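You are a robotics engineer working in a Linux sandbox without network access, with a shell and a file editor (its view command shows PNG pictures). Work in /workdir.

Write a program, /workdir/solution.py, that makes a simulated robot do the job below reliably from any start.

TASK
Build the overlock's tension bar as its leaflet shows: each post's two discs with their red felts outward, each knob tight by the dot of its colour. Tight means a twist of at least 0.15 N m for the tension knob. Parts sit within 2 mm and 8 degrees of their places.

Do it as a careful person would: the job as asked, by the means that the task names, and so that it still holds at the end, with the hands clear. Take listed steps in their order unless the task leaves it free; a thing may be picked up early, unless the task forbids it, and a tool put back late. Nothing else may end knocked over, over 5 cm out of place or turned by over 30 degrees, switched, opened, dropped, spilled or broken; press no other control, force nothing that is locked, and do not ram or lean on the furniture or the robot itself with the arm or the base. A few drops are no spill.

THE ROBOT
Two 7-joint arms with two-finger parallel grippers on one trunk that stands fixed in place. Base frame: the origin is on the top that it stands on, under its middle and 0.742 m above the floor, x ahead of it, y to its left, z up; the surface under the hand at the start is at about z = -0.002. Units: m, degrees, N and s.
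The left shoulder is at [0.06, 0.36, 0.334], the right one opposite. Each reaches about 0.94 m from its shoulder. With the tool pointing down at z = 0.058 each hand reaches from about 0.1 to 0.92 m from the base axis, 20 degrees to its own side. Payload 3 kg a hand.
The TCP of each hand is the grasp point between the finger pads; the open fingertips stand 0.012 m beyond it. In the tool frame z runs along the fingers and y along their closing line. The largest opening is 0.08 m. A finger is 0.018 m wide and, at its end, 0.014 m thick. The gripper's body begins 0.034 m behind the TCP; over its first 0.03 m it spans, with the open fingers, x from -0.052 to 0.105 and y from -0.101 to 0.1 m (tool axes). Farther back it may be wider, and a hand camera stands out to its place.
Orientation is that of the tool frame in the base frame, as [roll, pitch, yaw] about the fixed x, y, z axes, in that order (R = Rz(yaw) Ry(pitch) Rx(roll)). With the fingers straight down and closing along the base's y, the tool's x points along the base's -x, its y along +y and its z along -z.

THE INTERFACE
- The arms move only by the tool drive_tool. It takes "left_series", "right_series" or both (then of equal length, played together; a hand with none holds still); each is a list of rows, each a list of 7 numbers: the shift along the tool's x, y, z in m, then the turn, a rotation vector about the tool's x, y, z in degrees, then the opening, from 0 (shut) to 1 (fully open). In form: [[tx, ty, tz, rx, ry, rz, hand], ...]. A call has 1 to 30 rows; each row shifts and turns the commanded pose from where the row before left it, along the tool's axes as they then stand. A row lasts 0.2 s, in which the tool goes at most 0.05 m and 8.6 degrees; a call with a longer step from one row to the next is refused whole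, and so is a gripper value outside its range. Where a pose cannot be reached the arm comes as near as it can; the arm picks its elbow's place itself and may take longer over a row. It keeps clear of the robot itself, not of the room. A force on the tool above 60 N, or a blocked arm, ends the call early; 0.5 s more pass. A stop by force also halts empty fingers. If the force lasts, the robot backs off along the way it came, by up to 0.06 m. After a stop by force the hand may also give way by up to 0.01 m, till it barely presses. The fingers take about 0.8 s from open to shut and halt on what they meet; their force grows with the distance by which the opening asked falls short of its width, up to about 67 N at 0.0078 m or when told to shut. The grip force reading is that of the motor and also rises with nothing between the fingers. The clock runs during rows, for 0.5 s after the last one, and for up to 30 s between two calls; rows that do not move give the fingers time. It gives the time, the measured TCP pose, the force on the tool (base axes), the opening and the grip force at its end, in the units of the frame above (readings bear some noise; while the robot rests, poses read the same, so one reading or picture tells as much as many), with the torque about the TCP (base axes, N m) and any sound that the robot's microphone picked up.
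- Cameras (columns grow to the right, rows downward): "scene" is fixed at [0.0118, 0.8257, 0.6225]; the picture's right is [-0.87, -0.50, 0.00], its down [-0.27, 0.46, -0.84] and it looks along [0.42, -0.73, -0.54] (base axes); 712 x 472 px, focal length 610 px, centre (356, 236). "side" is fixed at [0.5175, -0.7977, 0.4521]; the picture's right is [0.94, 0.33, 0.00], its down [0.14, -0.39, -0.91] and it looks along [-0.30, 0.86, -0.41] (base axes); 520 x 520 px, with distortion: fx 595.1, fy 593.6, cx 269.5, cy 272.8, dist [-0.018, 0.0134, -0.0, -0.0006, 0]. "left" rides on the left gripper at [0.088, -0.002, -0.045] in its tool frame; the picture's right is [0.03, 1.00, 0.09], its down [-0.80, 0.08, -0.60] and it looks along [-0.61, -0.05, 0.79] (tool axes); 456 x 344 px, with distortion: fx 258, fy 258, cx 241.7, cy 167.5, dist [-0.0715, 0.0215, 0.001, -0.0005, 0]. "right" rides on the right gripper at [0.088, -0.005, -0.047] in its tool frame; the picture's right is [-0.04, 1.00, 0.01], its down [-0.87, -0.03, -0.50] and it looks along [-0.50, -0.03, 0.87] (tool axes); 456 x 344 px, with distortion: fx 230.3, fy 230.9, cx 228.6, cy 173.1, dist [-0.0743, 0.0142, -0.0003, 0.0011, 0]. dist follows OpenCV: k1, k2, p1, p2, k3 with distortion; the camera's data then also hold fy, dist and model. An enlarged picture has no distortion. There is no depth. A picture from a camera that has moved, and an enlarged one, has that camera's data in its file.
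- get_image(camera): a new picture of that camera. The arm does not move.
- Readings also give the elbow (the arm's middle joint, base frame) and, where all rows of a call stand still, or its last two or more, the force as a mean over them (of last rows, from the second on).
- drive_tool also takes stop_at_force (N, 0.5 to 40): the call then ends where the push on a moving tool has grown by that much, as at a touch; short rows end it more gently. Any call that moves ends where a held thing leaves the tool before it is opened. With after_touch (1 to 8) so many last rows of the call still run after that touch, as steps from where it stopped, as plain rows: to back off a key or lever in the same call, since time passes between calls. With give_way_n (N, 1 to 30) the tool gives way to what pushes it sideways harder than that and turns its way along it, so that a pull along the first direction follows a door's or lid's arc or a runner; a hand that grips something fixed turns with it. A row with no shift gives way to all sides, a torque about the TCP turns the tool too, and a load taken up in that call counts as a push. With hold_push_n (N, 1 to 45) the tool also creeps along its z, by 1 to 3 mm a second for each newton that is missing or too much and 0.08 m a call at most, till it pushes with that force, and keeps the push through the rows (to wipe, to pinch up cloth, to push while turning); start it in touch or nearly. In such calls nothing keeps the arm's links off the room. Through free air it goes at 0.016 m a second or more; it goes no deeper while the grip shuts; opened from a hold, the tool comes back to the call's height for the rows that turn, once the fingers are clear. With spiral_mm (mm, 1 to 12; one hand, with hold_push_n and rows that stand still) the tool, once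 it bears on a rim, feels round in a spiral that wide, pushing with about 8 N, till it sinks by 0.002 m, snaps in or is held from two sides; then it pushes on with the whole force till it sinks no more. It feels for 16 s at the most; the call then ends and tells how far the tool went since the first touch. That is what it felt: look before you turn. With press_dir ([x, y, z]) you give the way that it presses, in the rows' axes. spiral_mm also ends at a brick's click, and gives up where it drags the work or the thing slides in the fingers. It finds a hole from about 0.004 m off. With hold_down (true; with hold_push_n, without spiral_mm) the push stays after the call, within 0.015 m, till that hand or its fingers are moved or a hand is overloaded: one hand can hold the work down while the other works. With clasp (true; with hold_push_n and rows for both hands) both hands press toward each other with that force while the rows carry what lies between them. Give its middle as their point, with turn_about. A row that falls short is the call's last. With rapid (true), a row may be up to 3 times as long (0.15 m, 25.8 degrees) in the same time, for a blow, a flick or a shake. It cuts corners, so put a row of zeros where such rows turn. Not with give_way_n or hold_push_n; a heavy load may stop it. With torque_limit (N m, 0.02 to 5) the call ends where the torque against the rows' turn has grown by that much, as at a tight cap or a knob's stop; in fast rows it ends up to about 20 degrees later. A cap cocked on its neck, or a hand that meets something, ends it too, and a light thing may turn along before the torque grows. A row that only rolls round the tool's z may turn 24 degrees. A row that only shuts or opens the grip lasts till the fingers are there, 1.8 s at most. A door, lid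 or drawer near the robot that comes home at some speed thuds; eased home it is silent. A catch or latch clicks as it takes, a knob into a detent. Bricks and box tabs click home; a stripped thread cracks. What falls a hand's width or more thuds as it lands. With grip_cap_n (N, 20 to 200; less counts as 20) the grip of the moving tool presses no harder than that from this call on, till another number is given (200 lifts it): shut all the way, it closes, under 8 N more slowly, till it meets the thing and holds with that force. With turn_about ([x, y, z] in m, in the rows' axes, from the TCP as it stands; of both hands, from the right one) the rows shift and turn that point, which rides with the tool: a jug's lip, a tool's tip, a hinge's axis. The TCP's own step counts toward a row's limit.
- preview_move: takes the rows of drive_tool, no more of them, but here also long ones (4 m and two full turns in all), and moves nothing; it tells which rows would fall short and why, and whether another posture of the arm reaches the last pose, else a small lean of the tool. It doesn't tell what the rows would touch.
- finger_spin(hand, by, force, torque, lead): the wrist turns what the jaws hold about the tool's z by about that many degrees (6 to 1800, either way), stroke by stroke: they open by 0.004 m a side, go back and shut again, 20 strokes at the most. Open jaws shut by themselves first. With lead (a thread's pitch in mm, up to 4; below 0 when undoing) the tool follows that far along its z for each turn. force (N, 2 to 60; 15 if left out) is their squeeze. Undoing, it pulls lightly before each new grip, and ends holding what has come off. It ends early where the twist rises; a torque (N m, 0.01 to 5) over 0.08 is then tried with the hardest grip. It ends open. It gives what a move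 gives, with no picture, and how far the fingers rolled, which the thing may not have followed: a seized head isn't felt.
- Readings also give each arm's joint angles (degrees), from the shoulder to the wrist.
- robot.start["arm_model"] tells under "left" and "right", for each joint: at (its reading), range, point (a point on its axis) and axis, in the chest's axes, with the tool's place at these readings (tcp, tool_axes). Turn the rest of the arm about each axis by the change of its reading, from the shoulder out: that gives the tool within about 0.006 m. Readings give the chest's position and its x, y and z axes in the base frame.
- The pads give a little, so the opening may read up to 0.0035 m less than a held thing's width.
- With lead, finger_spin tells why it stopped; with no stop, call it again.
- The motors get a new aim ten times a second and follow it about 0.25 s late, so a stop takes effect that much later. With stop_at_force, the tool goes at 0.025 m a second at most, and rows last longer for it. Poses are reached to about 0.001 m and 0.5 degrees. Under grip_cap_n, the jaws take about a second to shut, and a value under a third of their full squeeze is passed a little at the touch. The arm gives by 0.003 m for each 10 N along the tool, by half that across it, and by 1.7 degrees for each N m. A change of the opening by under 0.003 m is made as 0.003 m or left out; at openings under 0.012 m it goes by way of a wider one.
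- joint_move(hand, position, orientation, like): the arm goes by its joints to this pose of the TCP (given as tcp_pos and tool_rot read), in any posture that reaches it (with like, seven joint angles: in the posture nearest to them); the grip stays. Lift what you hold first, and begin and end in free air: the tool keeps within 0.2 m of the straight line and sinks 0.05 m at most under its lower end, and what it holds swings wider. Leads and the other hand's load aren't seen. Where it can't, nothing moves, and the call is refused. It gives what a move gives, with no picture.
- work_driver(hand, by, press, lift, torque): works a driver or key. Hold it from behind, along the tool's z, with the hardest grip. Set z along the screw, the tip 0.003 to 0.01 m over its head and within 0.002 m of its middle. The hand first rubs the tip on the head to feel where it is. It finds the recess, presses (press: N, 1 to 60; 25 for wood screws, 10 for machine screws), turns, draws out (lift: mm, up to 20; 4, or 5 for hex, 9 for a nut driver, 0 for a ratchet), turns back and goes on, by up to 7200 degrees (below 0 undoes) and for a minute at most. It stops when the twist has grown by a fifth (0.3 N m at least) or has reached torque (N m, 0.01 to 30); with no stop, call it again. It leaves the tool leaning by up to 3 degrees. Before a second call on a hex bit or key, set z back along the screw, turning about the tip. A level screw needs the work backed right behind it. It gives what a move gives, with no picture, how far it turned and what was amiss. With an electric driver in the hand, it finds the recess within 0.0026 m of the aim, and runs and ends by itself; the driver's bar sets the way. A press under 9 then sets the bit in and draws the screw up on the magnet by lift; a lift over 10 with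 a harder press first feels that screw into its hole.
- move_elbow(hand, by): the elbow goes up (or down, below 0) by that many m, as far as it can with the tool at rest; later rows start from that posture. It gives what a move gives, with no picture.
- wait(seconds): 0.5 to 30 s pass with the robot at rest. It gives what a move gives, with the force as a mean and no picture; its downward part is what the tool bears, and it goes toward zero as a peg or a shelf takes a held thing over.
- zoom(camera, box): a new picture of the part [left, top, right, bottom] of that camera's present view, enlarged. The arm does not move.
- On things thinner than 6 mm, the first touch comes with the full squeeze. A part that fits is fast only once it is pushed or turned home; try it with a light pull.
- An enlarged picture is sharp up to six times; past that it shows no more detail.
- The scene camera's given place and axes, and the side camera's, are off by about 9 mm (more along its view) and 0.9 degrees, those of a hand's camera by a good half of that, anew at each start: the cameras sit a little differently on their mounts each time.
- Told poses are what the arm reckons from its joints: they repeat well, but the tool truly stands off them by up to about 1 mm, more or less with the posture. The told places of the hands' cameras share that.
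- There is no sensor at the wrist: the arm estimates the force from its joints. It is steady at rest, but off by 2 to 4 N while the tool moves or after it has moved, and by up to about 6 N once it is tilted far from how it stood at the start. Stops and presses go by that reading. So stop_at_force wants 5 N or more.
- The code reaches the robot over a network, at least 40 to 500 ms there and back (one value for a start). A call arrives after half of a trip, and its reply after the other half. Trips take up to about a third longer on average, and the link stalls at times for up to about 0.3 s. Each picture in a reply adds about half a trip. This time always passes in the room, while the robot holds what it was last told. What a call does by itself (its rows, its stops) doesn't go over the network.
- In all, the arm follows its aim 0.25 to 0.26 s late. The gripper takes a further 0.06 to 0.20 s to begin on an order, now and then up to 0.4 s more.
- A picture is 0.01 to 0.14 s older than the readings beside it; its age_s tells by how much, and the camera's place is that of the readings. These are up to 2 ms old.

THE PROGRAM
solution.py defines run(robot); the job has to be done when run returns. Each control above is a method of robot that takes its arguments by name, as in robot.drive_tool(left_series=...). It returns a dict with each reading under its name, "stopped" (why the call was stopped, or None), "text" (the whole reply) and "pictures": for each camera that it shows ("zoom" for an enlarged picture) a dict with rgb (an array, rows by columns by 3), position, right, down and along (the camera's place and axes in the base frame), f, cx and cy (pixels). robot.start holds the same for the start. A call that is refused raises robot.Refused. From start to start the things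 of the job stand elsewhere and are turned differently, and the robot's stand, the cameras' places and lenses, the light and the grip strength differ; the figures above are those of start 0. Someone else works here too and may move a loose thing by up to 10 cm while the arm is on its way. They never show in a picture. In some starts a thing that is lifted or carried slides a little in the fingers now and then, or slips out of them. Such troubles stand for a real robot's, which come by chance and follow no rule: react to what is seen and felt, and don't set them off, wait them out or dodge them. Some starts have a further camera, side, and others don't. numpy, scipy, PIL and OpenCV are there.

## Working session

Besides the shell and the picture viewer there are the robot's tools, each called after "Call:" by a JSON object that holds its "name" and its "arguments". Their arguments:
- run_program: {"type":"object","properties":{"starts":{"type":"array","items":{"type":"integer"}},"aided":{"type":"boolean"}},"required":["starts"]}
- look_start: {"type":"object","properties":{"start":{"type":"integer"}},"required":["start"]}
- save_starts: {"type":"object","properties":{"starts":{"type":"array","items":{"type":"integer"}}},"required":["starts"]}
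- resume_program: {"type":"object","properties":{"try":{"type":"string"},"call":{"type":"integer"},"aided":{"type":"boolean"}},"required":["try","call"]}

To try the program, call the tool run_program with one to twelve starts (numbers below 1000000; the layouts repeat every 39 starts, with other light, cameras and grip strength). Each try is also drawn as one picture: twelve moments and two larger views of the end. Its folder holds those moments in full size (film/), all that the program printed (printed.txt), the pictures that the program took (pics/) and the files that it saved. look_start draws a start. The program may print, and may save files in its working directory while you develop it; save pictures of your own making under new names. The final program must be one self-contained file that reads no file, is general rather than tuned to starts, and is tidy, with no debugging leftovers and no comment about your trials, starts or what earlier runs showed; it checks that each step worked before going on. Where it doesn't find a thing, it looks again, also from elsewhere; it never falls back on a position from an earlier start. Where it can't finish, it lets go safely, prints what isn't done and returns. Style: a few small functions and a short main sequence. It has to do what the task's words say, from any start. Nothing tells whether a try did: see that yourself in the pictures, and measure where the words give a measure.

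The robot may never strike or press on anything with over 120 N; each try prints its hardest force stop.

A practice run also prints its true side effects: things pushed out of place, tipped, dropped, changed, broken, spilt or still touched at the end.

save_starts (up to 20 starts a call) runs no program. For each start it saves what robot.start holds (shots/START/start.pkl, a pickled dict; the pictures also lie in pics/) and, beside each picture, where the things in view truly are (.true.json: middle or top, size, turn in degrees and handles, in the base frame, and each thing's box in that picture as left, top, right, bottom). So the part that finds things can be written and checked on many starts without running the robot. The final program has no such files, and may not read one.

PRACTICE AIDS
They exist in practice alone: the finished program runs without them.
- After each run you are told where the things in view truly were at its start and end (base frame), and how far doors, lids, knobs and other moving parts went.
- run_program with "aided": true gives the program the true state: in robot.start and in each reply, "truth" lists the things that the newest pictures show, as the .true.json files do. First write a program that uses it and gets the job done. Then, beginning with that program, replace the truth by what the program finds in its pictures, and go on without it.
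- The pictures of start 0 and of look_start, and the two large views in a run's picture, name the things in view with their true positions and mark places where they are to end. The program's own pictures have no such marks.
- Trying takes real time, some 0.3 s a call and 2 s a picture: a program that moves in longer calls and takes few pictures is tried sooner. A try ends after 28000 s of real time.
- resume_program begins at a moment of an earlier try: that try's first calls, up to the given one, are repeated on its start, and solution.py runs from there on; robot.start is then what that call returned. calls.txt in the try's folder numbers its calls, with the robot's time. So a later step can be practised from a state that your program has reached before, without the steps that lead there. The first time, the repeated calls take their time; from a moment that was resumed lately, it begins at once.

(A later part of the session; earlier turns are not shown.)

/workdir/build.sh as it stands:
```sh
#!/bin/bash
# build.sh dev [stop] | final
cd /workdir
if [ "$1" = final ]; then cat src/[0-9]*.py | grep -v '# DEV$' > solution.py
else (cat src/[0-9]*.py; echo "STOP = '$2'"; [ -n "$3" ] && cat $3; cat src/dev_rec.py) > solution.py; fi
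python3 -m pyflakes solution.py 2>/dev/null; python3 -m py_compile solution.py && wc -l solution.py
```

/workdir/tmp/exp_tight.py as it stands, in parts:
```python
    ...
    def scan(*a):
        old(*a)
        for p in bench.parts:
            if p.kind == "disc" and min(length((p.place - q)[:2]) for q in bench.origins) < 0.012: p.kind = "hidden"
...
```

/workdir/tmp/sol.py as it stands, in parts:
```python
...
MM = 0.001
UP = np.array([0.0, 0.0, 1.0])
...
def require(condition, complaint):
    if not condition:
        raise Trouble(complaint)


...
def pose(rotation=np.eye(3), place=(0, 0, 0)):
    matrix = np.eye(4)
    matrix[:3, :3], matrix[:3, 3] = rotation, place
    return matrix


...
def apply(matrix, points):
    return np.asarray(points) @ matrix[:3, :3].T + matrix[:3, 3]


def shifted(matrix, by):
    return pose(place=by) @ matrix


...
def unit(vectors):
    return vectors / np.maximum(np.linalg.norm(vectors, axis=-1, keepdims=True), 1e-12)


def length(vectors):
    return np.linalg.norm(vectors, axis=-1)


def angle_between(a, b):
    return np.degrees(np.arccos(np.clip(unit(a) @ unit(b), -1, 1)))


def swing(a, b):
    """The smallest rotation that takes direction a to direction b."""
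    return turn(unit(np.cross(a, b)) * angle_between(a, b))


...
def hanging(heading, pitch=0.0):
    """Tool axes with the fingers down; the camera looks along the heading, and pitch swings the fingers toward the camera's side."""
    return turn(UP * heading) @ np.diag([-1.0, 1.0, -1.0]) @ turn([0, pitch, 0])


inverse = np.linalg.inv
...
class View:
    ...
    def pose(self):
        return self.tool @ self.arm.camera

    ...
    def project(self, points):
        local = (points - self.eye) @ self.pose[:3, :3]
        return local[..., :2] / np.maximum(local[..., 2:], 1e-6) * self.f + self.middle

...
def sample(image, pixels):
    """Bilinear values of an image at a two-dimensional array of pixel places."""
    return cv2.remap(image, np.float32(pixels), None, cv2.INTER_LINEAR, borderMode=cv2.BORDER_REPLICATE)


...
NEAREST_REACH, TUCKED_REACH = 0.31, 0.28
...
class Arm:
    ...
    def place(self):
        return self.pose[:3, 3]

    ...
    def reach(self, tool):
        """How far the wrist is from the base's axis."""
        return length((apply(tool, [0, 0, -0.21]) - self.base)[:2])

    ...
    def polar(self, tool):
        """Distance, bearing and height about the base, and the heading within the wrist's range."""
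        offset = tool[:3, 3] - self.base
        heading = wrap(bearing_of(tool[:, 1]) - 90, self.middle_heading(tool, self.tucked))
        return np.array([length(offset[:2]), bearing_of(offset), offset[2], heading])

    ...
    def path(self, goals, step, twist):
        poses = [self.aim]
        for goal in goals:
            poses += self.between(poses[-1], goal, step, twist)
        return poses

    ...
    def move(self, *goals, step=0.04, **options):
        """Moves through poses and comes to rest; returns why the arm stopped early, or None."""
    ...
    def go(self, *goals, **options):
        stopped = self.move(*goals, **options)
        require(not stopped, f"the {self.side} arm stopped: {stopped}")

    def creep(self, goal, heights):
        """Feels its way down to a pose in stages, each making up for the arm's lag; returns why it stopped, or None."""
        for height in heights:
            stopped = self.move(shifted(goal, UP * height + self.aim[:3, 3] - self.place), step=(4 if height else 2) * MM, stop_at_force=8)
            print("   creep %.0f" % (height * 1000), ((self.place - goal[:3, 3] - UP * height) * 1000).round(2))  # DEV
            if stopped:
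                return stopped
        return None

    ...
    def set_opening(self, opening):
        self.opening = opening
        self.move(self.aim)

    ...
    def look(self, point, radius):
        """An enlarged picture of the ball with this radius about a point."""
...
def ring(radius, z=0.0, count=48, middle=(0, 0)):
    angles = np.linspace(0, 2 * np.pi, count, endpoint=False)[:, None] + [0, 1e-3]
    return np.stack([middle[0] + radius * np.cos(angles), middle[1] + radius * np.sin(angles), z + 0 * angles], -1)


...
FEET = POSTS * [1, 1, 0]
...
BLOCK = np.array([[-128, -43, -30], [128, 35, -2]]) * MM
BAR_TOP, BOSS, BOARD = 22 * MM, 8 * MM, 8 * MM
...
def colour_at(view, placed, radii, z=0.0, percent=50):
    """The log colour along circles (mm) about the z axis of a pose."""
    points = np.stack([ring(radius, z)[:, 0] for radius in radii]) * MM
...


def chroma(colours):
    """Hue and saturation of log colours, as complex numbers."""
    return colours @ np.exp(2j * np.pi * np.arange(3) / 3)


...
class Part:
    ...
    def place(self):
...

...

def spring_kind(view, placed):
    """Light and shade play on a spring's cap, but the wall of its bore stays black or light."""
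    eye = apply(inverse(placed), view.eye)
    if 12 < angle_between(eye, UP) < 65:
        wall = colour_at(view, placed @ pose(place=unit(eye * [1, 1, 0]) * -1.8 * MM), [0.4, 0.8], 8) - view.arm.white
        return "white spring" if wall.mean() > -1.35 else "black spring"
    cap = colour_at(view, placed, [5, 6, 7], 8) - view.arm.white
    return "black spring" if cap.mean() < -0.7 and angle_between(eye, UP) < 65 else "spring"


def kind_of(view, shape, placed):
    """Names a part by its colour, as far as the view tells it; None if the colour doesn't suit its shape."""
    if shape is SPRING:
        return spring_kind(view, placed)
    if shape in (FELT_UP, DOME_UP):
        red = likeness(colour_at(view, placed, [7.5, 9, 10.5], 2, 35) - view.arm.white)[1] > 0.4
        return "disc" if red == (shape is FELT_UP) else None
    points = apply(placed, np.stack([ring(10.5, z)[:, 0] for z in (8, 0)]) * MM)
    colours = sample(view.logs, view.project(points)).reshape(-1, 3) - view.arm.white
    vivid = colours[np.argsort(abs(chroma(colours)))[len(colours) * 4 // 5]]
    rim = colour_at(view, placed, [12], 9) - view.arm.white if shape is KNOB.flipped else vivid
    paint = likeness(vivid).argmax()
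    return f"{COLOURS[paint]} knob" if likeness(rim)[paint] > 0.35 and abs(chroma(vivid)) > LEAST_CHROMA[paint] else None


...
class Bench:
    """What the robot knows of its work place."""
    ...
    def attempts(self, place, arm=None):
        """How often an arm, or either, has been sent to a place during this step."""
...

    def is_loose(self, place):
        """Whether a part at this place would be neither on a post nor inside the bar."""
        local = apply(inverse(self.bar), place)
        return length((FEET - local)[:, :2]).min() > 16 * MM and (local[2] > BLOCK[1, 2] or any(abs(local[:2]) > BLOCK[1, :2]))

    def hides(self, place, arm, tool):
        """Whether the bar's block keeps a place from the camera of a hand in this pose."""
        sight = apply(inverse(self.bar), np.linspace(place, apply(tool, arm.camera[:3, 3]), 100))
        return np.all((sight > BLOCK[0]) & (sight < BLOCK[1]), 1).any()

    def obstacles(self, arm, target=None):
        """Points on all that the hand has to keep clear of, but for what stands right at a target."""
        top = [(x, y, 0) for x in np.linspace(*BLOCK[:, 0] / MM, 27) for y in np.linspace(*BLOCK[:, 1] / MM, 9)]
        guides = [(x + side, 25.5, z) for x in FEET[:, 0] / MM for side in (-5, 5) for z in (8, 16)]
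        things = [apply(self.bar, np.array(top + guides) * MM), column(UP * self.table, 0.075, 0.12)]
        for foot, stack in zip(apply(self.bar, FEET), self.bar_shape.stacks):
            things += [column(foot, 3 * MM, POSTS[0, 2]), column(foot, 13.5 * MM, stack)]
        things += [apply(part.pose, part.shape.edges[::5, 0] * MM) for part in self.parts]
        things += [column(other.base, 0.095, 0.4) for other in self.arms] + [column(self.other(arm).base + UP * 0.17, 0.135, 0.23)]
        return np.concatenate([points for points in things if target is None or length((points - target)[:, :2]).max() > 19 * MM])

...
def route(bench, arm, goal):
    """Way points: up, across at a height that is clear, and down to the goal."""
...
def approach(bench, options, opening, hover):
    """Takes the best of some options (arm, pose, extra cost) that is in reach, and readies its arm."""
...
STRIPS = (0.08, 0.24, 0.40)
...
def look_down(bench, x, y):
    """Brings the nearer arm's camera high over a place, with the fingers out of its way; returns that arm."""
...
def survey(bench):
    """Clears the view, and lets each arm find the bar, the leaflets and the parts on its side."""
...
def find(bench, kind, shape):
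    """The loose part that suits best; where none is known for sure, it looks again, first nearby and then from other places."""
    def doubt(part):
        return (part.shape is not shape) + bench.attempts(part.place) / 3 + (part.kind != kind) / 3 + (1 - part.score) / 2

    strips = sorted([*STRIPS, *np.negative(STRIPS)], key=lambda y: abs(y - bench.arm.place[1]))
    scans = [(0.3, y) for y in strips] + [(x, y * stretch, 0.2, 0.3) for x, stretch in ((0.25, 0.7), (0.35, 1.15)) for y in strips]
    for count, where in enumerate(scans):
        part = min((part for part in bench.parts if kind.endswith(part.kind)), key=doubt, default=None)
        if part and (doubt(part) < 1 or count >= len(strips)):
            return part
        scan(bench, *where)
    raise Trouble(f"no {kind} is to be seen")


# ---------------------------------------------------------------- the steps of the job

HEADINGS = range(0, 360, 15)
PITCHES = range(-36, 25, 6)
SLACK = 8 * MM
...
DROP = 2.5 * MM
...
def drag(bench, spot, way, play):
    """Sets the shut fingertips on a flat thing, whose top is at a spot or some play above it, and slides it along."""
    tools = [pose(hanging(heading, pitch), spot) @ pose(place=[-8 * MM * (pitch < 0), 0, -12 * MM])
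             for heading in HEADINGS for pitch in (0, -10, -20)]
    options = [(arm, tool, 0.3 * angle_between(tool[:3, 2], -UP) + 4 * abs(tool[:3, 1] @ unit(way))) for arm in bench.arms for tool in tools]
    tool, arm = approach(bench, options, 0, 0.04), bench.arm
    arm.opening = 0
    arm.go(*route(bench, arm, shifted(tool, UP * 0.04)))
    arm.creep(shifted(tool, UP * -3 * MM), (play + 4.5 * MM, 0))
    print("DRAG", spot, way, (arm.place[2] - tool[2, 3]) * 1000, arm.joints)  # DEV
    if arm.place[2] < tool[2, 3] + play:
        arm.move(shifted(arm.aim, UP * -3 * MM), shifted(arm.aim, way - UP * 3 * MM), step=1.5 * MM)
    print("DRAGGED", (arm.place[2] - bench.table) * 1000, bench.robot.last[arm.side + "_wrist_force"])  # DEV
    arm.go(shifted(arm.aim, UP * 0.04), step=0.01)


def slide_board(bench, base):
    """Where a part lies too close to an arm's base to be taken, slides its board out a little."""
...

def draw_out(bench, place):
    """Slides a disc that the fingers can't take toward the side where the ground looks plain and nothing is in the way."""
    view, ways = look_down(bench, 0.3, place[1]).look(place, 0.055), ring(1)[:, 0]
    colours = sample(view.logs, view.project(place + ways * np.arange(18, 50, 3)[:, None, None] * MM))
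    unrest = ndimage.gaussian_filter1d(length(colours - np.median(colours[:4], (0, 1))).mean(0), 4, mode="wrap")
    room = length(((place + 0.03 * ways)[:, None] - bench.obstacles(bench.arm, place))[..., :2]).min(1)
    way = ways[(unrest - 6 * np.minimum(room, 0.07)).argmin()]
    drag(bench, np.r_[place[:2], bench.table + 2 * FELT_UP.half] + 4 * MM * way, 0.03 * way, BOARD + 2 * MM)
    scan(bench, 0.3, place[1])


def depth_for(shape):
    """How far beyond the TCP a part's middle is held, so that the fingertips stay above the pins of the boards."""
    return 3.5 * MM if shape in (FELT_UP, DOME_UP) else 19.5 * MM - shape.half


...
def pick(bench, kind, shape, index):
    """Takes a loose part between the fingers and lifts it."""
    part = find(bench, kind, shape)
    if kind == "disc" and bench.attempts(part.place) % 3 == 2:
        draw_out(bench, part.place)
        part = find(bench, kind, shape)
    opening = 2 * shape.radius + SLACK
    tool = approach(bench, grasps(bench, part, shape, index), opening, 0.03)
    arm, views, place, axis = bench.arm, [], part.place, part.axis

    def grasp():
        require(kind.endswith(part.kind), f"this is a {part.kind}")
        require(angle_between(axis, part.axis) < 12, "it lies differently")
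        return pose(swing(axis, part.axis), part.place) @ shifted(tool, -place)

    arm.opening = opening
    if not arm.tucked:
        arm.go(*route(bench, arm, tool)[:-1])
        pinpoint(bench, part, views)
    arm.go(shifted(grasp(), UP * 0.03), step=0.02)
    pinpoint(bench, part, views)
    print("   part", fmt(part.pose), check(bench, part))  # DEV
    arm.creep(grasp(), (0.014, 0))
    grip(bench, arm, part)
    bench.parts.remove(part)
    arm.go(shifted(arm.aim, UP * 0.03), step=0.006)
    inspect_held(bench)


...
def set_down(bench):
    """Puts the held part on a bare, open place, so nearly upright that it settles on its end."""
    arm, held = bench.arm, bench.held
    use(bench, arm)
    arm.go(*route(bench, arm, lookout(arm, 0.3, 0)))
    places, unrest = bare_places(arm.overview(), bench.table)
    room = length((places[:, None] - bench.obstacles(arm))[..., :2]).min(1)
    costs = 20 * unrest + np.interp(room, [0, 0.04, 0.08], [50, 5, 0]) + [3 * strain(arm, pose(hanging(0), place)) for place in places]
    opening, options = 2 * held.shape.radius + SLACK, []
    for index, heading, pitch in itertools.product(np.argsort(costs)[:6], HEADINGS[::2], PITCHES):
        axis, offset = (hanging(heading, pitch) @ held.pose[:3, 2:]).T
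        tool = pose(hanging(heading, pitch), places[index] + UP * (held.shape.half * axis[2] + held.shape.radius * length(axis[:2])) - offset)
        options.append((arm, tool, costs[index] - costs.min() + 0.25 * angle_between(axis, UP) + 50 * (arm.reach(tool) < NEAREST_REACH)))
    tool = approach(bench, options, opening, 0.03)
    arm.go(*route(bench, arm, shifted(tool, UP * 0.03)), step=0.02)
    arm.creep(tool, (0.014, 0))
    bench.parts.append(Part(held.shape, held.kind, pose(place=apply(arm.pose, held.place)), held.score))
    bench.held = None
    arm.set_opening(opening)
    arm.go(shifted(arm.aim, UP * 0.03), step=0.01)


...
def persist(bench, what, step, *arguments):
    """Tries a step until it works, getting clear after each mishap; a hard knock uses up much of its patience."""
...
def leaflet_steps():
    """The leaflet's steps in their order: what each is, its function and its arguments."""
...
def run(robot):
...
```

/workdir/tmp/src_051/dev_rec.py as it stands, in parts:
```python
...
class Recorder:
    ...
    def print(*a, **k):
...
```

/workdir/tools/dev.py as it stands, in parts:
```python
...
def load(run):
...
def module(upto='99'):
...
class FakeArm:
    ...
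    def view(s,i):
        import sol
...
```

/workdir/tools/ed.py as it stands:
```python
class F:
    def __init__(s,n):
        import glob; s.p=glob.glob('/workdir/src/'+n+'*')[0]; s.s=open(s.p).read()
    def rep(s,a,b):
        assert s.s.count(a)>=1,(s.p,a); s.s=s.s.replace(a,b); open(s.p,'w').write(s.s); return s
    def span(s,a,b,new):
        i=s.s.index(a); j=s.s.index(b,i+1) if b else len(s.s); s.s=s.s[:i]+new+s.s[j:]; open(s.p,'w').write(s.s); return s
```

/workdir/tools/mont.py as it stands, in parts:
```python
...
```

```bash
cd /workdir && cat > tmp/spr3.py <<'E'
import sys; sys.path.insert(0,'tools')
from dev import *
from multiprocessing import Pool
sol=module('70')
num=lambda s:[float(x) for x in re.findall(r'-?\d+\.\d*(?:e-?\d+)?',s)]
def one(run):
    R=[]
    try:
        log=load(run); kept=pickle.load(open(run+'/kept.pkl','rb')); arms={}
        for s in ('left','right'):
            arms[s]=FakeArm(log,s); arms[s].camera,arms[s].white=kept[s]
    except Exception as e: return R
    for l in open(run+'/out.txt'):
        m=re.match(r'\[(\d+) \d+s\]\s+(spot|seen|other) (white |black |)spring',l)
        if not m: continue
        n=num(l.split('spring',1)[1])
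        i=int(m[1])
        if log[i][0]!='zoom' or not log[i][2].get('truth'): continue
        arm=arms[log[i][1]['camera']]; v=arm.view(i); a=np.sin(np.radians(n[3:5])); ax=np.r_[a,np.sqrt(max(0,1-a@a))]
        P=sol.pose(sol.swing(sol.UP,ax),np.array(n[:3])/1000)
        T=[t for t in log[i][2]['truth'] if 'spring' in t['name'] and 'centre' in t and np.linalg.norm((t['centre']-P[:3,3])[:2])<0.012]
        c=sol.colour_at(v,P,[5,6,7],8)-arm.white
        th=sol.angle_between(sol.apply(sol.inverse(P),v.eye),sol.UP)
        R.append((bool(T),n[5],abs(sol.chroma(c)),np.angle(sol.chroma(c),deg=True),c.mean(),th,run[5:],i,m[2]))
    return R
runs=sorted(r for r in glob.glob('runs/0[345]*') if r[5:8]>='036')
with Pool(4) as p: R=sum(p.map(one,runs),[])
pickle.dump(R,open('tmp/spr3.pkl','wb'))
T=[r for r in R if r[0] and r[5]<65]; F=[r for r in R if not r[0]]
print(len(runs),len(T),len(F),len({r[6].split('_')[1] for r in T}))
f=lambda r:'%.2f c%.2f h%.0f m%.1f th%.0f %s:%d %s'%r[1:]
print('true, most chroma'); [print(' ',f(r)) for r in sorted(T,key=lambda r:-r[2])[:10]]
print('true scores pct',np.percentile([r[1] for r in T if r[8]=='spot'],[0,1,5,20,50]))
print('false'); [print(' ',f(r)) for r in sorted(F,key=lambda r:r[2])[::max(1,len(F)//24)]]
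E
timeout 550 python3 tmp/spr3.py
```

```text
97 1533 188 51
true, most chroma
  0.59 c0.25 h34 m-0.5 th5 052_start10:190 spot
  0.82 c0.12 h-163 m0.2 th12 044_start45:97 spot
  0.93 c0.11 h-126 m-1.3 th55 041_start119:396 seen
  0.88 c0.11 h-124 m-1.3 th2 053_start2:703 spot
  0.88 c0.11 h-122 m-1.2 th2 053_start2:954 spot
  0.88 c0.11 h-122 m-1.2 th2 053_start2:818 spot
  0.88 c0.10 h-123 m-1.2 th2 053_start2:649 spot
  0.88 c0.10 h-121 m-1.2 th2 053_start2:897 spot
  0.32 c0.10 h-122 m-0.8 th31 053_start2:1582 seen
  0.89 c0.10 h-119 m-1.3 th2 053_start2:1173 spot
true scores pct [0.59 0.75 0.78 0.82 0.86]
false
  0.64 c0.00 h-140 m0.1 th91 051_start105:46 spot
  0.65 c0.02 h-163 m-0.9 th8 052_start24:762 spot
  0.70 c0.03 h-137 m-0.6 th4 052_start24:766 spot
  0.65 c0.04 h-147 m-1.1 th1 052_start24:821 spot
  0.73 c0.06 h-114 m-0.3 th2 052_start132:713 spot
  0.59 c0.06 h14 m-0.5 th91 052_start24:52 spot
  0.62 c0.08 h37 m-0.6 th91 053_start9:149 spot
  0.59 c0.09 h-137 m-0.9 th88 052_start1:719 spot
  0.60 c0.10 h-137 m-0.9 th92 052_start1:781 spot
  0.59 c0.26 h28 m-0.4 th4 053_start11:578 spot
  0.60 c0.28 h28 m-0.4 th3 053_start11:255 spot
  0.60 c0.30 h33 m-0.3 th91 053_start16:1443 spot
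  0.63 c0.31 h34 m-0.6 th2 053_start2:1223 spot
  0.63 c0.31 h31 m-0.5 th2 053_start11:685 spot
  0.31 c0.32 h30 m-0.5 th21 053_start11:623 seen
  0.61 c0.32 h34 m-0.4 th2 052_start21:430 spot
  0.67 c0.33 h29 m-0.5 th2 053_start11:679 spot
  0.59 c0.34 h37 m-0.3 th91 052_start132:441 spot
  0.23 c0.34 h30 m-0.4 th31 053_start4:922 seen
  0.24 c0.35 h35 m-0.6 th28 053_start2:1452 seen
  0.64 c0.36 h37 m-0.6 th2 053_start2:1033 spot
  0.68 c0.36 h36 m-0.6 th4 053_start2:1484 spot
  0.68 c0.36 h35 m-0.6 th5 053_start2:679 spot
  0.67 c0.36 h35 m-0.6 th4 053_start2:1514 spot
  0.66 c0.37 h34 m-0.4 th2 052_start3:923 spot
  0.62 c0.38 h37 m-0.5 th3 053_start2:1222 spot
  0.68 c0.40 h34 m-0.5 th3 052_start3:574 spot
```

```bash
cd /workdir && rm -rf tmp/src_053 && cp -r src tmp/src_053 && cat tmp/exp_tight.py && cat > tmp/e.py <<'E'
import sys; sys.path.insert(0,'tools')
from ed import F
F('40').span('def spring_kind','def kind_of','''def spring_kind(view, placed):
    """Light and shade play on a spring's colourless cap, but the wall of its bore stays black or light."""
    eye = apply(inverse(placed), view.eye)
    slant, cap = angle_between(eye, UP), colour_at(view, placed, [5, 6, 7], 8) - view.arm.white
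    if slant > 65:
        return "spring"
    if abs(chroma(cap)) > 0.22:
        return None
    if slant < 12:
        return "black spring" if cap.mean() < -0.7 else "spring"
    wall = colour_at(view, placed @ pose(place=unit(eye * [1, 1, 0]) * -1.8 * MM), [0.4, 0.8], 8) - view.arm.white
    return "white spring" if wall.mean() > -1.35 else "black spring"


''')
F('60').span('    def doubt(part):',None,'''    def doubt(part):
        unlike = (part.shape is not shape) + (part.kind != kind) / 3
        return unlike + bench.attempts(part.place) / 3 + np.interp(part.score, [0.6, 0.75, 1], [2, 0.125, 0])

    def candidates():
        return [part for part in bench.parts if kind.endswith(part.kind)]

    strips = sorted([*STRIPS, *np.negative(STRIPS)], key=lambda y: abs(y - bench.arm.place[1]))
    scans = [(0.3, y) for y in strips] + [(x, y * stretch, 0.2, 0.3) for x, stretch in ((0.25, 0.7), (0.35, 1.15)) for y in strips]
    for count, where in enumerate(scans):
        if any(doubt(part) < (1 if count < len(strips) else 2) for part in candidates()):
            break
        scan(bench, *where)
    require(candidates(), f"no {kind} is to be seen")
    return min(candidates(), key=doubt)
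''')
F('10').rep('''    def creep(self''','''    def descend(self, *goals):
        """Like go, but the last stretch, which leads down among the things, is slow and ends at a touch."""
        if goals[1:]:
            self.go(*goals[:-1])
        self.go(goals[-1], step=0.01, stop_at_force=15)

    def creep(self''')
F('50').span('    def is_loose','    def hides','''    def over_bar(self, place):
        return all(abs(apply(inverse(self.bar), place)[:2]) < BLOCK[1, :2])

    def is_loose(self, place):
        """Whether a part at this place would be neither on a post nor inside the bar."""
        sunk = self.over_bar(place) and place[2] < self.bar[2, 3] + BLOCK[1, 2]
        return length((apply(self.bar, FEET) - place)[:, :2]).min() > 16 * MM and not sunk

''').rep('''        """Points on all that the hand has to keep clear of, but for what stands right at a target."""
        top = [(x, y, 0) for x in np.linspace(*BLOCK[:, 0] / MM, 27) for y in np.linspace(*BLOCK[:, 1] / MM, 9)]
''','''        """Points on all that the hand has to keep clear of, but for what is right at a target or bears it."""
        top = [(x, y, 0) for x in np.linspace(*BLOCK[:, 0] / MM, 27) for y in np.linspace(*BLOCK[:, 1] / MM, 9)]
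        if target is not None and self.over_bar(target):
            top = []
''')
f=F('70')
f.rep('PITCHES = range(-36, 25, 6)','PITCHES = range(-24, 37, 6)')
f.rep('arm.go(*route(bench, arm, shifted(tool, UP * 0.04)))','arm.descend(*route(bench, arm, shifted(tool, UP * 0.04)))')
f.rep('arm.go(shifted(grasp(), UP * 0.03), step=0.02)','arm.descend(shifted(grasp(), UP * 0.03))')
f.rep('arm.go(*route(bench, arm, shifted(tool, UP * 0.03)), step=0.02)','arm.descend(*route(bench, arm, shifted(tool, UP * 0.03)))')
f.span('def draw_out','def depth_for','''def draw_out(bench, part):
    """Slides a part that the fingers can't take toward the side where the ground looks plain and nothing is in the way."""
    place, (normal, offset) = part.place, bench.leaflets
    view, ways = look_down(bench, 0.3, place[1]).look(place, 0.055), ring(1)[:, 0]
    colours = sample(view.logs, view.project(place + ways * np.arange(18, 50, 3)[:, None, None] * MM))
    unrest = ndimage.gaussian_filter1d(length(colours - np.median(colours[:4], (0, 1))).mean(0), 4, mode="wrap")
    ends = place + 0.03 * ways
    room = length((ends[:, None] - bench.obstacles(bench.arm, place))[..., :2]).min(1)
    way = ways[(unrest - 6 * np.minimum(room, 0.07) - 10 * np.minimum(ends @ normal - offset, 0.07)).argmin()]
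    height = 2 * (part.shape.radius if angle_between(part.axis, UP) > 75 else part.shape.half) + BAR_TOP * bench.over_bar(place)
    drag(bench, np.r_[place[:2], bench.table + height] + 4 * MM * way, 0.03 * way, BOARD + 2 * MM)
    scan(bench, 0.3, place[1])


''')
f.rep('''    if kind == "disc" and bench.attempts(part.place) % 3 == 2:
        draw_out(bench, part.place)''','''    if bench.attempts(part.place) % 3 == 2:
        draw_out(bench, part)''')
f.rep('Sets the shut fingertips on a flat thing, whose','Sets the shut fingertips on a thing whose')
f.rep('above it, and slides it along','above it, and slides it along')
E
python3 tmp/e.py && ./build.sh dev x
```

```text
_find, _force = find, []
def find(bench, kind, shape):
    spot = getattr(bench, 'spot', None)
    if spot is None: return _find(bench, kind, shape)
    far = [p for p in bench.parts if p.kind == "disc" and min(length((p.place - q)[:2]) for q in bench.origins) < 0.012]
    for p in far: p.kind = "hidden"
    global scan
    old = scan
    def scan(*a):
        old(*a)
        for p in bench.parts:
            if p.kind == "disc" and min(length((p.place - q)[:2]) for q in bench.origins) < 0.012: p.kind = "hidden"
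    try: return _find(bench, kind, shape)
    finally:
        scan = old
        for p in bench.parts:
            if p.kind == "hidden": p.kind = "disc"
def stage(bench, shape, where):
    bench.spot = None
    if not bench.held: pick(bench, "disc", shape, 1)
    if bench.held.shape is not shape: turn_over(bench)
    arm, held = bench.arm, bench.held
    place, way = where
    start = place - way * 0.03; start[2] = bench.table + 0.0095
    tool = approach(bench, [(arm, holding(held.pose, start, h), 0) for h in HEADINGS], 0.035, 0.03)
    arm.go(*route(bench, arm, shifted(tool, UP * 0.03))); arm.creep(tool, (0.01, 0))
    bench.held = None; arm.set_opening(0.035); arm.move(shifted(arm.aim, UP * 0.04), step=0.01)
    start[2] = bench.table + 0.004
    with suppress(Trouble): drag(bench, start - way * 0.004, way * 0.029, 0.009)
    bench.spot = place
def run(robot):
    bench = Bench(robot); survey(bench)
    rng = np.random.default_rng(int(abs(bench.bar[0, 3]) * 1e7))
    discs = np.array([p.place for p in bench.parts if p.kind == "disc"]); bench.origins = discs
    def candidates(k):
        if k < 3:
            s = rng.choice([-1, 1])
            p, w = (([rng.uniform(-110, 110), -57, 0], [0, 1, 0]), ([rng.uniform(-110, 110), 49, 0], [0, -1, 0]), ([142 * s, rng.uniform(-35, 30), 0], [-s, 0, 0]))[k]
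            return apply(bench.bar, np.array(p) * MM), bench.bar[:3, :3] @ np.array(w, float)
        m = discs.mean(0); v = np.linalg.svd((discs - m) * [1, 1, 0])[2]; s = rng.choice([-1, 1])
        return (m + v[0] * s * 0.122 + v[1] * rng.uniform(-0.05, 0.05), -s * v[0]) if rng.random() < 0.5 else (m + v[1] * s * 0.118 + v[0] * rng.uniform(-0.07, 0.07), -s * v[1])
    def ok(p, w):
        q = p - w * 0.03; n, o = bench.leaflets
        return q[0] > 0.17 and abs(q[1]) < 0.3 and q @ n - o > 0.05 and min(length((q - a.base)[:2]) for a in bench.arms) > 0.19 and min(length((x.place - q)[:2]) for x in bench.parts) > 0.06
    for i, k in enumerate([*rng.permutation(4), *rng.permutation(4)][:7]):
        where = next((c for c in (candidates(k) for _ in range(60)) if ok(*c)), None)
        if where is None: continue
        lying = (DOME_UP, FELT_UP)[int(rng.random() < 0.3)]
        print("X CASE", k, name(Part(lying, 0, 0, 0)), where)
        try:
            persist(bench, "X stage", stage, lying, where)
            persist(bench, "X mount", mount, "disc", DOME_UP if bench.bar_shape.stacks[i % 4] < 0.01 else FELT_UP, i % 4); print("X MOUNTED")
        except Trouble as e: print("X FAIL", e); bench.origins = np.r_[bench.origins, [p.place for p in bench.parts]]
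    persist(bench, "X leave", leave)
1563 solution.py
```

```bash
cd /workdir && cat > tmp/exp_stage.py <<'E'

def stage(bench, kind, shape, index, rng):
    if not bench.held: pick(bench, kind, shape, index)
    arm, held = bench.arm, bench.held
    n, o = bench.leaflets
    def ok(q): return q[0] > 0.14 and abs(q[1]) < 0.3 and q @ n - o > 0.02 and min(length((q - a.base)[:2]) for a in bench.arms) > 0.19 and min([length((x.place - q)[:2]) for x in bench.parts] + [1]) > 0.05 and not bench.over_bar(q)
    mode = 'top' if kind == 'disc' else rng.choice(['leaf', 'leaf', 'open', 'side', 'top'])
    places = []
    for _ in range(200):
        if mode == 'top':
            p = np.r_[rng.uniform(-115, 115), rng.uniform(-28, 8), 0] * MM
            if length(FEET - p).min() > 0.028: places.append(apply(bench.bar, p))
            continue
        y = rng.uniform(-0.3, 0.3)
        q = np.array([(rng.uniform(0.022, 0.05) + o - n[1] * y - n[2] * bench.table) / n[0] if mode == 'leaf' else rng.uniform(0.15, 0.45), y, bench.table])
        if mode == 'side': q = apply(bench.bar, np.r_[rng.uniform(-120, 120), rng.choice([-62, 54]), -22] * MM)
        if ok(q): places.append(q)
    pitch, z = (0, 0.02) if mode == 'top' else (70, 0.05)
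    options = [(arm, pose(hanging(h, pitch), q + UP * z - hanging(h, pitch) @ held.place), rng.random() * 3) for q in places[:3] for h in HEADINGS]
    options = [x for x in options if arm.reach(x[1]) > NEAREST_REACH]
    try: tool = approach(bench, options, 0.04, 0.04) if options else None
    except Trouble: tool = None
    if tool is None: return print("X nostage")
    arm.descend(*route(bench, arm, tool))
    bench.held = None; arm.set_opening(2 * held.shape.radius + SLACK); print("X DROP", kind, mode, arm.place)
    arm.move(shifted(arm.aim, UP * 0.09), step=0.02)
    if pitch: arm.move(pose(hanging(arm.polar(arm.aim)[3]), arm.place + UP * 0.03))
def run(robot):
    bench = Bench(robot); survey(bench); rng = np.random.default_rng()
    for arm in bench.arms:
        with suppress(Trouble): slide_board(bench, arm.base)
    for count, step in enumerate(leaflet_steps()):
        if step[1] is tighten: continue
        try:
            if count == 7 or count == 6 or count > 7 and rng.random() < 0.7: persist(bench, "X stage", stage, *step[2:], rng)
            persist(bench, *step)
        except Trouble as e:
            print("X FAIL", e)
            with suppress(Trouble): persist(bench, "X leave", leave)
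    persist(bench, "X leave", leave); print("END")
E
./build.sh dev x tmp/exp_stage.py
```

```text
1603 solution.py
```

Call:
{"name": "run_program", "arguments": {"starts": [2,4,11,14,16,20,22,25], "aided": true}}

```text
start 2: the program ran to its end; ended at 1728 s after 1035 calls; force stops 0; side effects: none; picture: runs/054_start2/film.png
truly, at the start (base frame, m): tension bar middle [0.264, 0.065, 0.024], turned -10.0 degrees; tension disc middle [0.347, -0.141, 0.013], turned -69.0 degrees; tension disc middle [0.432, -0.114, 0.013], turned -78.0 degrees; needle spring middle [0.3, 0.398, 0.01], turned 50.0 degrees; tension disc middle [0.449, -0.163, 0.013], turned 121.0 degrees; tension disc middle [0.363, -0.191, 0.013], turned -68.0 degrees; needle spring middle [0.249, 0.416, 0.01], turned -152.0 degrees; tension disc middle [0.379, -0.24, 0.013], turned 113.0 degrees; tension disc middle [0.465, -0.212, 0.013], turned -71.0 degrees; looper spring middle [0.238, 0.262, 0.01], turned 171.0 degrees; tension disc middle [0.481, -0.262, 0.013], turned 103.0 degrees; tension disc middle [0.396, -0.29, 0.013], turned 128.0 degrees; looper spring middle [0.198, 0.292, 0.01], turned -159.0 degrees; tension knob middle [0.251, 0.369, 0.011], turned -5.0 degrees; tension knob middle [0.294, 0.453, 0.011], turned -43.0 degrees; tension knob middle [0.468, -0.286, 0.011], turned 119.0 degrees
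truly, at the end (base frame, m): tension bar middle [0.263, 0.066, 0.024], turned -10.0 degrees; tension disc middle [0.295, 0.064, 0.026], turned -65.0 degrees; tension disc middle [0.234, 0.074, 0.03], turned -77.0 degrees; needle spring middle [0.172, 0.085, 0.04], turned 38.0 degrees; tension disc middle [0.356, 0.053, 0.026], turned 144.0 degrees; tension disc middle [0.173, 0.085, 0.03], turned -65.0 degrees; needle spring middle [0.234, 0.074, 0.04], turned 13.0 degrees; tension disc middle [0.172, 0.085, 0.026], turned 134.0 degrees; tension disc middle [0.356, 0.053, 0.03], turned -2.0 degrees; looper spring middle [0.356, 0.053, 0.04], turned -153.0 degrees; tension disc middle [0.234, 0.074, 0.026], turned 122.0 degrees; tension disc middle [0.295, 0.063, 0.03], turned 148.0 degrees; looper spring middle [0.294, 0.064, 0.04], turned -33.0 degrees; tension knob middle [0.172, 0.084, 0.063], turned -101.0 degrees; tension knob middle [0.233, 0.074, 0.063], turned 38.0 degrees; tension knob middle [0.295, 0.063, 0.063], turned -126.0 degrees
real 1394 s [1035 1728s] END

start 4: the program ran to its end; ended at 1345 s after 791 calls; force stops 1, the hardest at 100 N; side effects: tr leaflet was pushed out of place; picture: runs/054_start4/film.png
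truly, at the start (base frame, m): tension bar middle [0.274, 0.033, 0.025], turned -73.0 degrees; tension disc middle [0.376, -0.135, 0.013], turned 78.0 degrees; tension disc middle [0.463, -0.116, 0.013], turned -76.0 degrees; needle spring middle [0.24, 0.23, 0.01], turned 114.0 degrees; tension disc middle [0.475, -0.166, 0.013], turned -95.0 degrees; tension disc middle [0.387, -0.185, 0.013], turned 93.0 degrees; needle spring middle [0.291, 0.297, 0.01], turned -88.0 degrees; tension disc middle [0.399, -0.236, 0.013], turned 106.0 degrees; tension disc middle [0.486, -0.217, 0.013], turned 90.0 degrees; looper spring middle [0.261, 0.339, 0.01], turned -128.0 degrees; tension disc middle [0.498, -0.267, 0.013], turned -85.0 degrees; tension disc middle [0.41, -0.287, 0.013], turned -61.0 degrees; looper spring middle [0.437, -0.321, 0.002], turned -4.0 degrees; tension knob middle [0.31, 0.403, 0.012], turned 13.0 degrees; tension knob middle [0.402, 0.247, 0.012], turned -120.0 degrees; tension knob middle [0.329, 0.241, 0.012], turned 120.0 degrees
truly, at the end (base frame, m): tension bar middle [0.272, 0.033, 0.025], turned -73.0 degrees; tension disc middle [0.247, 0.122, 0.026], turned -159.0 degrees; tension disc middle [0.284, 0.004, 0.03], turned -136.0 degrees; needle spring middle [0.266, 0.063, 0.04], turned 125.0 degrees; tension disc middle [0.284, 0.004, 0.026], turned -140.0 degrees; tension disc middle [0.266, 0.063, 0.03], turned -143.0 degrees; needle spring middle [0.247, 0.122, 0.04], turned -7.0 degrees; tension disc middle [0.266, 0.064, 0.026], turned -118.0 degrees; tension disc middle [0.302, -0.056, 0.03], turned -152.0 degrees; looper spring middle [0.302, -0.055, 0.04], turned -140.0 degrees; tension disc middle [0.302, -0.056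, 0.026], turned -131.0 degrees; tension disc middle [0.248, 0.122, 0.03], turned 60.0 degrees; looper spring middle [0.284, 0.004, 0.04], turned -30.0 degrees; tension knob middle [0.248, 0.123, 0.063], turned 102.0 degrees; tension knob middle [0.266, 0.063, 0.063], turned 90.0 degrees; tension knob middle [0.284, 0.004, 0.063], turned 32.0 degrees
real 1091 s [791 1344s] END

start 11: the program ran to its end; ended at 1376 s after 982 calls; force stops 0; side effects: none; picture: runs/054_start11/film.png
truly, at the start (base frame, m): tension bar middle [0.325, 0.014, 0.026], turned 95.0 degrees; tension disc middle [0.37, -0.168, 0.014], turned -75.0 degrees; tension disc middle [0.459, -0.158, 0.014], turned 80.0 degrees; needle spring middle [0.366, 0.337, 0.011], turned -161.0 degrees; tension disc middle [0.465, -0.209, 0.014], turned -88.0 degrees; tension disc middle [0.376, -0.22, 0.014], turned 89.0 degrees; needle spring middle [0.303, -0.228, 0.003], turned -45.0 degrees; tension disc middle [0.383, -0.272, 0.014], turned -101.0 degrees; tension disc middle [0.472, -0.261, 0.014], turned 103.0 degrees; looper spring middle [0.404, 0.31, 0.011], turned 100.0 degrees; tension disc middle [0.478, -0.312, 0.014], turned -99.0 degrees; tension disc middle [0.389, -0.323, 0.014], turned 101.0 degrees; looper spring middle [0.394, -0.366, 0.003], turned 31.0 degrees; tension knob middle [0.315, 0.326, 0.013], turned -22.0 degrees; tension knob middle [0.307, 0.365, 0.013], turned 10.0 degrees; tension knob middle [0.337, 0.278, 0.013], turned -26.0 degrees
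truly, at the end (base frame, m): tension bar middle [0.324, 0.018, 0.026], turned 96.0 degrees; tension disc middle [0.332, -0.074, 0.027], turned -145.0 degrees; tension disc middle [0.318, 0.049, 0.031], turned -139.0 degrees; needle spring middle [0.331, -0.074, 0.041], turned 72.0 degrees; tension disc middle [0.318, 0.049, 0.027], turned 54.0 degrees; tension disc middle [0.332, -0.074, 0.031], turned 22.0 degrees; needle spring middle [0.325, -0.013, 0.041], turned -46.0 degrees; tension disc middle [0.325, -0.013, 0.027], turned 26.0 degrees; tension disc middle [0.311, 0.11, 0.031], turned 80.0 degrees; looper spring middle [0.311, 0.11, 0.041], turned -120.0 degrees; tension disc middle [0.311, 0.11, 0.027], turned 42.0 degrees; tension disc middle [0.325, -0.013, 0.031], turned -117.0 degrees; looper spring middle [0.318, 0.049, 0.041], turned 171.0 degrees; tension knob middle [0.332, -0.075, 0.064], turned 168.0 degrees; tension knob middle [0.325, -0.013, 0.064], turned 77.0 degrees; tension knob middle [0.318, 0.048, 0.064], turned 53.0 degrees
real 1150 s [982 1376s] END

start 14: the program ran to its end; ended at 1548 s after 1095 calls; force stops 0; side effects: none; picture: runs/054_start14/film.png
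truly, at the start (base frame, m): tension bar middle [0.217, -0.094, 0.028], turned -179.0 degrees; tension disc middle [0.203, 0.346, 0.017], turned 71.0 degrees; tension disc middle [0.293, 0.343, 0.017], turned -81.0 degrees; needle spring middle [0.168, -0.209, 0.014], turned -138.0 degrees; tension disc middle [0.291, 0.291, 0.017], turned -107.0 degrees; tension disc middle [0.201, 0.294, 0.017], turned -103.0 degrees; needle spring middle [0.197, -0.232, 0.014], turned -74.0 degrees; tension disc middle [0.199, 0.242, 0.017], turned 77.0 degrees; tension disc middle [0.289, 0.239, 0.017], turned -64.0 degrees; looper spring middle [0.321, -0.187, 0.014], turned 151.0 degrees; tension disc middle [0.288, 0.187, 0.017], turned -96.0 degrees; tension disc middle [0.197, 0.19, 0.017], turned -95.0 degrees; looper spring middle [0.297, -0.25, 0.014], turned 11.0 degrees; tension knob middle [0.357, -0.23, 0.015], turned 40.0 degrees; tension knob middle [0.282, -0.213, 0.015], turned -133.0 degrees; tension knob middle [0.309, -0.349, 0.015], turned 134.0 degrees
truly, at the end (base frame, m): tension bar middle [0.216, -0.093, 0.028], turned -179.0 degrees; tension disc middle [0.186, -0.096, 0.03], turned -166.0 degrees; tension disc middle [0.309, -0.094, 0.034], turned -125.0 degrees; needle spring middle [0.31, -0.094, 0.044], turned -110.0 degrees; tension disc middle [0.309, -0.094, 0.03], turned -136.0 degrees; tension disc middle [0.247, -0.095, 0.034], turned -118.0 degrees; needle spring middle [0.247, -0.095, 0.044], turned 34.0 degrees; tension disc middle [0.248, -0.095, 0.03], turned 33.0 degrees; tension disc middle [0.185, -0.096, 0.034], turned 71.0 degrees; looper spring middle [0.124, -0.098, 0.044], turned 10.0 degrees; tension disc middle [0.123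, -0.098, 0.03], turned 145.0 degrees; tension disc middle [0.123, -0.098, 0.034], turned -89.0 degrees; looper spring middle [0.185, -0.096, 0.044], turned 25.0 degrees; tension knob middle [0.309, -0.094, 0.067], turned 114.0 degrees; tension knob middle [0.247, -0.095, 0.067], turned 150.0 degrees; tension knob middle [0.185, -0.097, 0.067], turned 166.0 degrees
real 1324 s [1095 1548s] END

start 16: the program ran to its end; ended at 1561 s after 960 calls; force stops 0; side effects: none; picture: runs/054_start16/film.png
truly, at the start (base frame, m): tension bar middle [0.302, 0.038, 0.02], turned -65.0 degrees; tension disc middle [0.227, 0.373, 0.009], turned -83.0 degrees; tension disc middle [0.318, 0.376, 0.009], turned 101.0 degrees; needle spring middle [0.226, -0.159, -0.002], turned -47.0 degrees; tension disc middle [0.319, 0.325, 0.009], turned -85.0 degrees; tension disc middle [0.23, 0.321, 0.009], turned 98.0 degrees; needle spring middle [0.328, -0.193, 0.006], turned -78.0 degrees; tension disc middle [0.232, 0.269, 0.009], turned 102.0 degrees; tension disc middle [0.322, 0.273, 0.009], turned -63.0 degrees; looper spring middle [0.27, -0.275, 0.006], turned -159.0 degrees; tension disc middle [0.324, 0.22, 0.009], turned 83.0 degrees; tension disc middle [0.234, 0.217, 0.009], turned 87.0 degrees; looper spring middle [0.265, -0.305, 0.006], turned -158.0 degrees; tension knob middle [0.395, -0.274, 0.007], turned -123.0 degrees; tension knob middle [0.402, -0.165, 0.007], turned 56.0 degrees; tension knob middle [0.431, -0.367, -0.001], turned -97.0 degrees
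truly, at the end (base frame, m): tension bar middle [0.289, 0.055, 0.02], turned -65.0 degrees; tension disc middle [0.278, 0.085, 0.022], turned -87.0 degrees; tension disc middle [0.331, -0.027, 0.026], turned 0.0 degrees; needle spring middle [0.278, 0.085, 0.036], turned -102.0 degrees; tension disc middle [0.33, -0.027, 0.022], turned -180.0 degrees; tension disc middle [0.278, 0.085, 0.026], turned -28.0 degrees; needle spring middle [0.252, 0.142, 0.036], turned -127.0 degrees; tension disc middle [0.252, 0.141, 0.022], turned 6.0 degrees; tension disc middle [0.304, 0.029, 0.026], turned -159.0 degrees; looper spring middle [0.331, -0.027, 0.036], turned 1.0 degrees; tension disc middle [0.304, 0.029, 0.022], turned 3.0 degrees; tension disc middle [0.252, 0.142, 0.026], turned -22.0 degrees; looper spring middle [0.305, 0.029, 0.036], turned 139.0 degrees; tension knob middle [0.253, 0.141, 0.059], turned 94.0 degrees; tension knob middle [0.279, 0.085, 0.059], turned 51.0 degrees; tension knob middle [0.305, 0.029, 0.059], turned -75.0 degrees
real 1246 s [960 1561s] END

start 20: the program ran to its end; ended at 1894 s after 1332 calls; force stops 0; side effects: none; picture: runs/054_start20/film.png
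truly, at the start (base frame, m): tension bar middle [0.301, 0.006, 0.022], turned 34.0 degrees; tension disc middle [0.303, -0.175, 0.011], turned -89.0 degrees; tension disc middle [0.393, -0.174, 0.011], turned -101.0 degrees; needle spring middle [0.258, -0.391, 0.0], turned 113.0 degrees; tension disc middle [0.394, -0.227, 0.011], turned 95.0 degrees; tension disc middle [0.304, -0.227, 0.011], turned 76.0 degrees; needle spring middle [0.283, 0.304, 0.008], turned 66.0 degrees; tension disc middle [0.304, -0.28, 0.011], turned 73.0 degrees; tension disc middle [0.394, -0.278, 0.011], turned -103.0 degrees; looper spring middle [0.378, 0.276, 0.008], turned 11.0 degrees; tension disc middle [0.395, -0.33, 0.011], turned 81.0 degrees; tension disc middle [0.304, -0.331, 0.011], turned 81.0 degrees; looper spring middle [0.311, 0.357, 0.008], turned 25.0 degrees; tension knob middle [0.362, 0.187, 0.009], turned -14.0 degrees; tension knob middle [0.437, 0.24, 0.009], turned 89.0 degrees; tension knob middle [0.416, 0.278, 0.009], turned -83.0 degrees
truly, at the end (base frame, m): tension bar middle [0.301, 0.006, 0.022], turned 34.0 degrees; tension disc middle [0.274, -0.008, 0.024], turned -36.0 degrees; tension disc middle [0.325, 0.026, 0.028], turned -51.0 degrees; needle spring middle [0.203, 0.144, 0.0], turned 143.0 degrees; tension disc middle [0.377, 0.06, 0.024], turned 157.0 degrees; tension disc middle [0.222, -0.043, 0.028], turned 125.0 degrees; needle spring middle [0.222, -0.043, 0.038], turned 69.0 degrees; tension disc middle [0.222, -0.043, 0.024], turned 139.0 degrees; tension disc middle [0.376, 0.061, 0.028], turned -36.0 degrees; looper spring middle [0.325, 0.025, 0.038], turned -15.0 degrees; tension disc middle [0.325, 0.026, 0.024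], turned 70.0 degrees; tension disc middle [0.274, -0.008, 0.028], turned 143.0 degrees; looper spring middle [0.376, 0.061, 0.038], turned 102.0 degrees; tension knob middle [0.222, -0.043, 0.061], turned 7.0 degrees; tension knob middle [0.274, -0.009, 0.061], turned 93.0 degrees; tension knob middle [0.325, 0.026, 0.061], turned 127.0 degrees
real 1510 s [1332 1894s] END

start 22: the program ran to its end; ended at 1457 s after 1044 calls; force stops 0; side effects: none; picture: runs/054_start22/film.png
truly, at the start (base frame, m): tension bar middle [0.32, 0.101, 0.03], turned 103.0 degrees; tension disc middle [0.209, 0.467, 0.019], turned -85.0 degrees; tension disc middle [0.295, 0.495, 0.019], turned -61.0 degrees; needle spring middle [0.384, -0.231, 0.016], turned -44.0 degrees; tension disc middle [0.311, 0.445, 0.019], turned -71.0 degrees; tension disc middle [0.225, 0.418, 0.019], turned 104.0 degrees; needle spring middle [0.348, -0.072, 0.016], turned 55.0 degrees; tension disc middle [0.241, 0.368, 0.019], turned -86.0 degrees; tension disc middle [0.326, 0.396, 0.019], turned -65.0 degrees; looper spring middle [0.491, -0.151, 0.016], turned -138.0 degrees; tension disc middle [0.343, 0.347, 0.019], turned -66.0 degrees; tension disc middle [0.257, 0.319, 0.019], turned -59.0 degrees; looper spring middle [0.374, -0.281, 0.008], turned -109.0 degrees; tension knob middle [0.416, -0.208, 0.017], turned 100.0 degrees; tension knob middle [0.505, -0.063, 0.017], turned -14.0 degrees; tension knob middle [0.525, -0.199, 0.017], turned -154.0 degrees
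truly, at the end (base frame, m): tension bar middle [0.32, 0.1, 0.03], turned 103.0 degrees; tension disc middle [0.295, 0.189, 0.032], turned -143.0 degrees; tension disc middle [0.31, 0.129, 0.036], turned -53.0 degrees; needle spring middle [0.339, 0.008, 0.046], turned -99.0 degrees; tension disc middle [0.31, 0.129, 0.032], turned -26.0 degrees; tension disc middle [0.324, 0.069, 0.036], turned 126.0 degrees; needle spring middle [0.324, 0.069, 0.046], turned 36.0 degrees; tension disc middle [0.339, 0.009, 0.032], turned -54.0 degrees; tension disc middle [0.339, 0.009, 0.036], turned -54.0 degrees; looper spring middle [0.31, 0.13, 0.046], turned -10.0 degrees; tension disc middle [0.324, 0.069, 0.032], turned -7.0 degrees; tension disc middle [0.295, 0.189, 0.036], turned -53.0 degrees; looper spring middle [0.295, 0.189, 0.046], turned 174.0 degrees; tension knob middle [0.339, 0.009, 0.069], turned 51.0 degrees; tension knob middle [0.324, 0.069, 0.069], turned 120.0 degrees; tension knob middle [0.31, 0.129, 0.069], turned 15.0 degrees
real 1251 s [1044 1457s] END

start 25: the program ran to its end; ended at 1655 s after 1122 calls; force stops 0; side effects: none; picture: runs/054_start25/film.png
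truly, at the start (base frame, m): tension bar middle [0.238, 0.066, 0.021], turned 153.0 degrees; tension disc middle [0.206, 0.418, 0.009], turned -86.0 degrees; tension disc middle [0.296, 0.415, 0.009], turned 91.0 degrees; needle spring middle [0.288, -0.364, 0.006], turned -116.0 degrees; tension disc middle [0.294, 0.363, 0.009], turned 85.0 degrees; tension disc middle [0.204, 0.365, 0.009], turned 95.0 degrees; needle spring middle [0.444, -0.176, 0.006], turned 106.0 degrees; tension disc middle [0.203, 0.313, 0.009], turned -82.0 degrees; tension disc middle [0.293, 0.311, 0.009], turned 97.0 degrees; looper spring middle [0.279, -0.228, 0.006], turned 164.0 degrees; tension disc middle [0.291, 0.259, 0.009], turned -77.0 degrees; tension disc middle [0.201, 0.262, 0.009], turned -93.0 degrees; looper spring middle [0.334, -0.331, 0.006], turned -5.0 degrees; tension knob middle [0.443, -0.249, 0.008], turned 29.0 degrees; tension knob middle [0.384, -0.176, 0.008], turned -153.0 degrees; tension knob middle [0.354, -0.239, 0.008], turned 119.0 degrees
truly, at the end (base frame, m): tension bar middle [0.238, 0.065, 0.021], turned 153.0 degrees; tension disc middle [0.209, 0.077, 0.022], turned -53.0 degrees; tension disc middle [0.264, 0.048, 0.026], turned 168.0 degrees; needle spring middle [0.263, 0.048, 0.036], turned -16.0 degrees; tension disc middle [0.153, 0.105, 0.022], turned 43.0 degrees; tension disc middle [0.319, 0.02, 0.026], turned 175.0 degrees; needle spring middle [0.319, 0.02, 0.036], turned -7.0 degrees; tension disc middle [0.264, 0.048, 0.022], turned 175.0 degrees; tension disc middle [0.154, 0.105, 0.026], turned 54.0 degrees; looper spring middle [0.209, 0.077, 0.036], turned 167.0 degrees; tension disc middle [0.318, 0.019, 0.022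], turned -137.0 degrees; tension disc middle [0.208, 0.077, 0.026], turned -150.0 degrees; looper spring middle [0.153, 0.105, 0.036], turned 86.0 degrees; tension knob middle [0.319, 0.02, 0.059], turned 95.0 degrees; tension knob middle [0.264, 0.048, 0.059], turned -160.0 degrees; tension knob middle [0.209, 0.077, 0.059], turned 107.0 degrees
real 1320 s [1122 1654s] END
```

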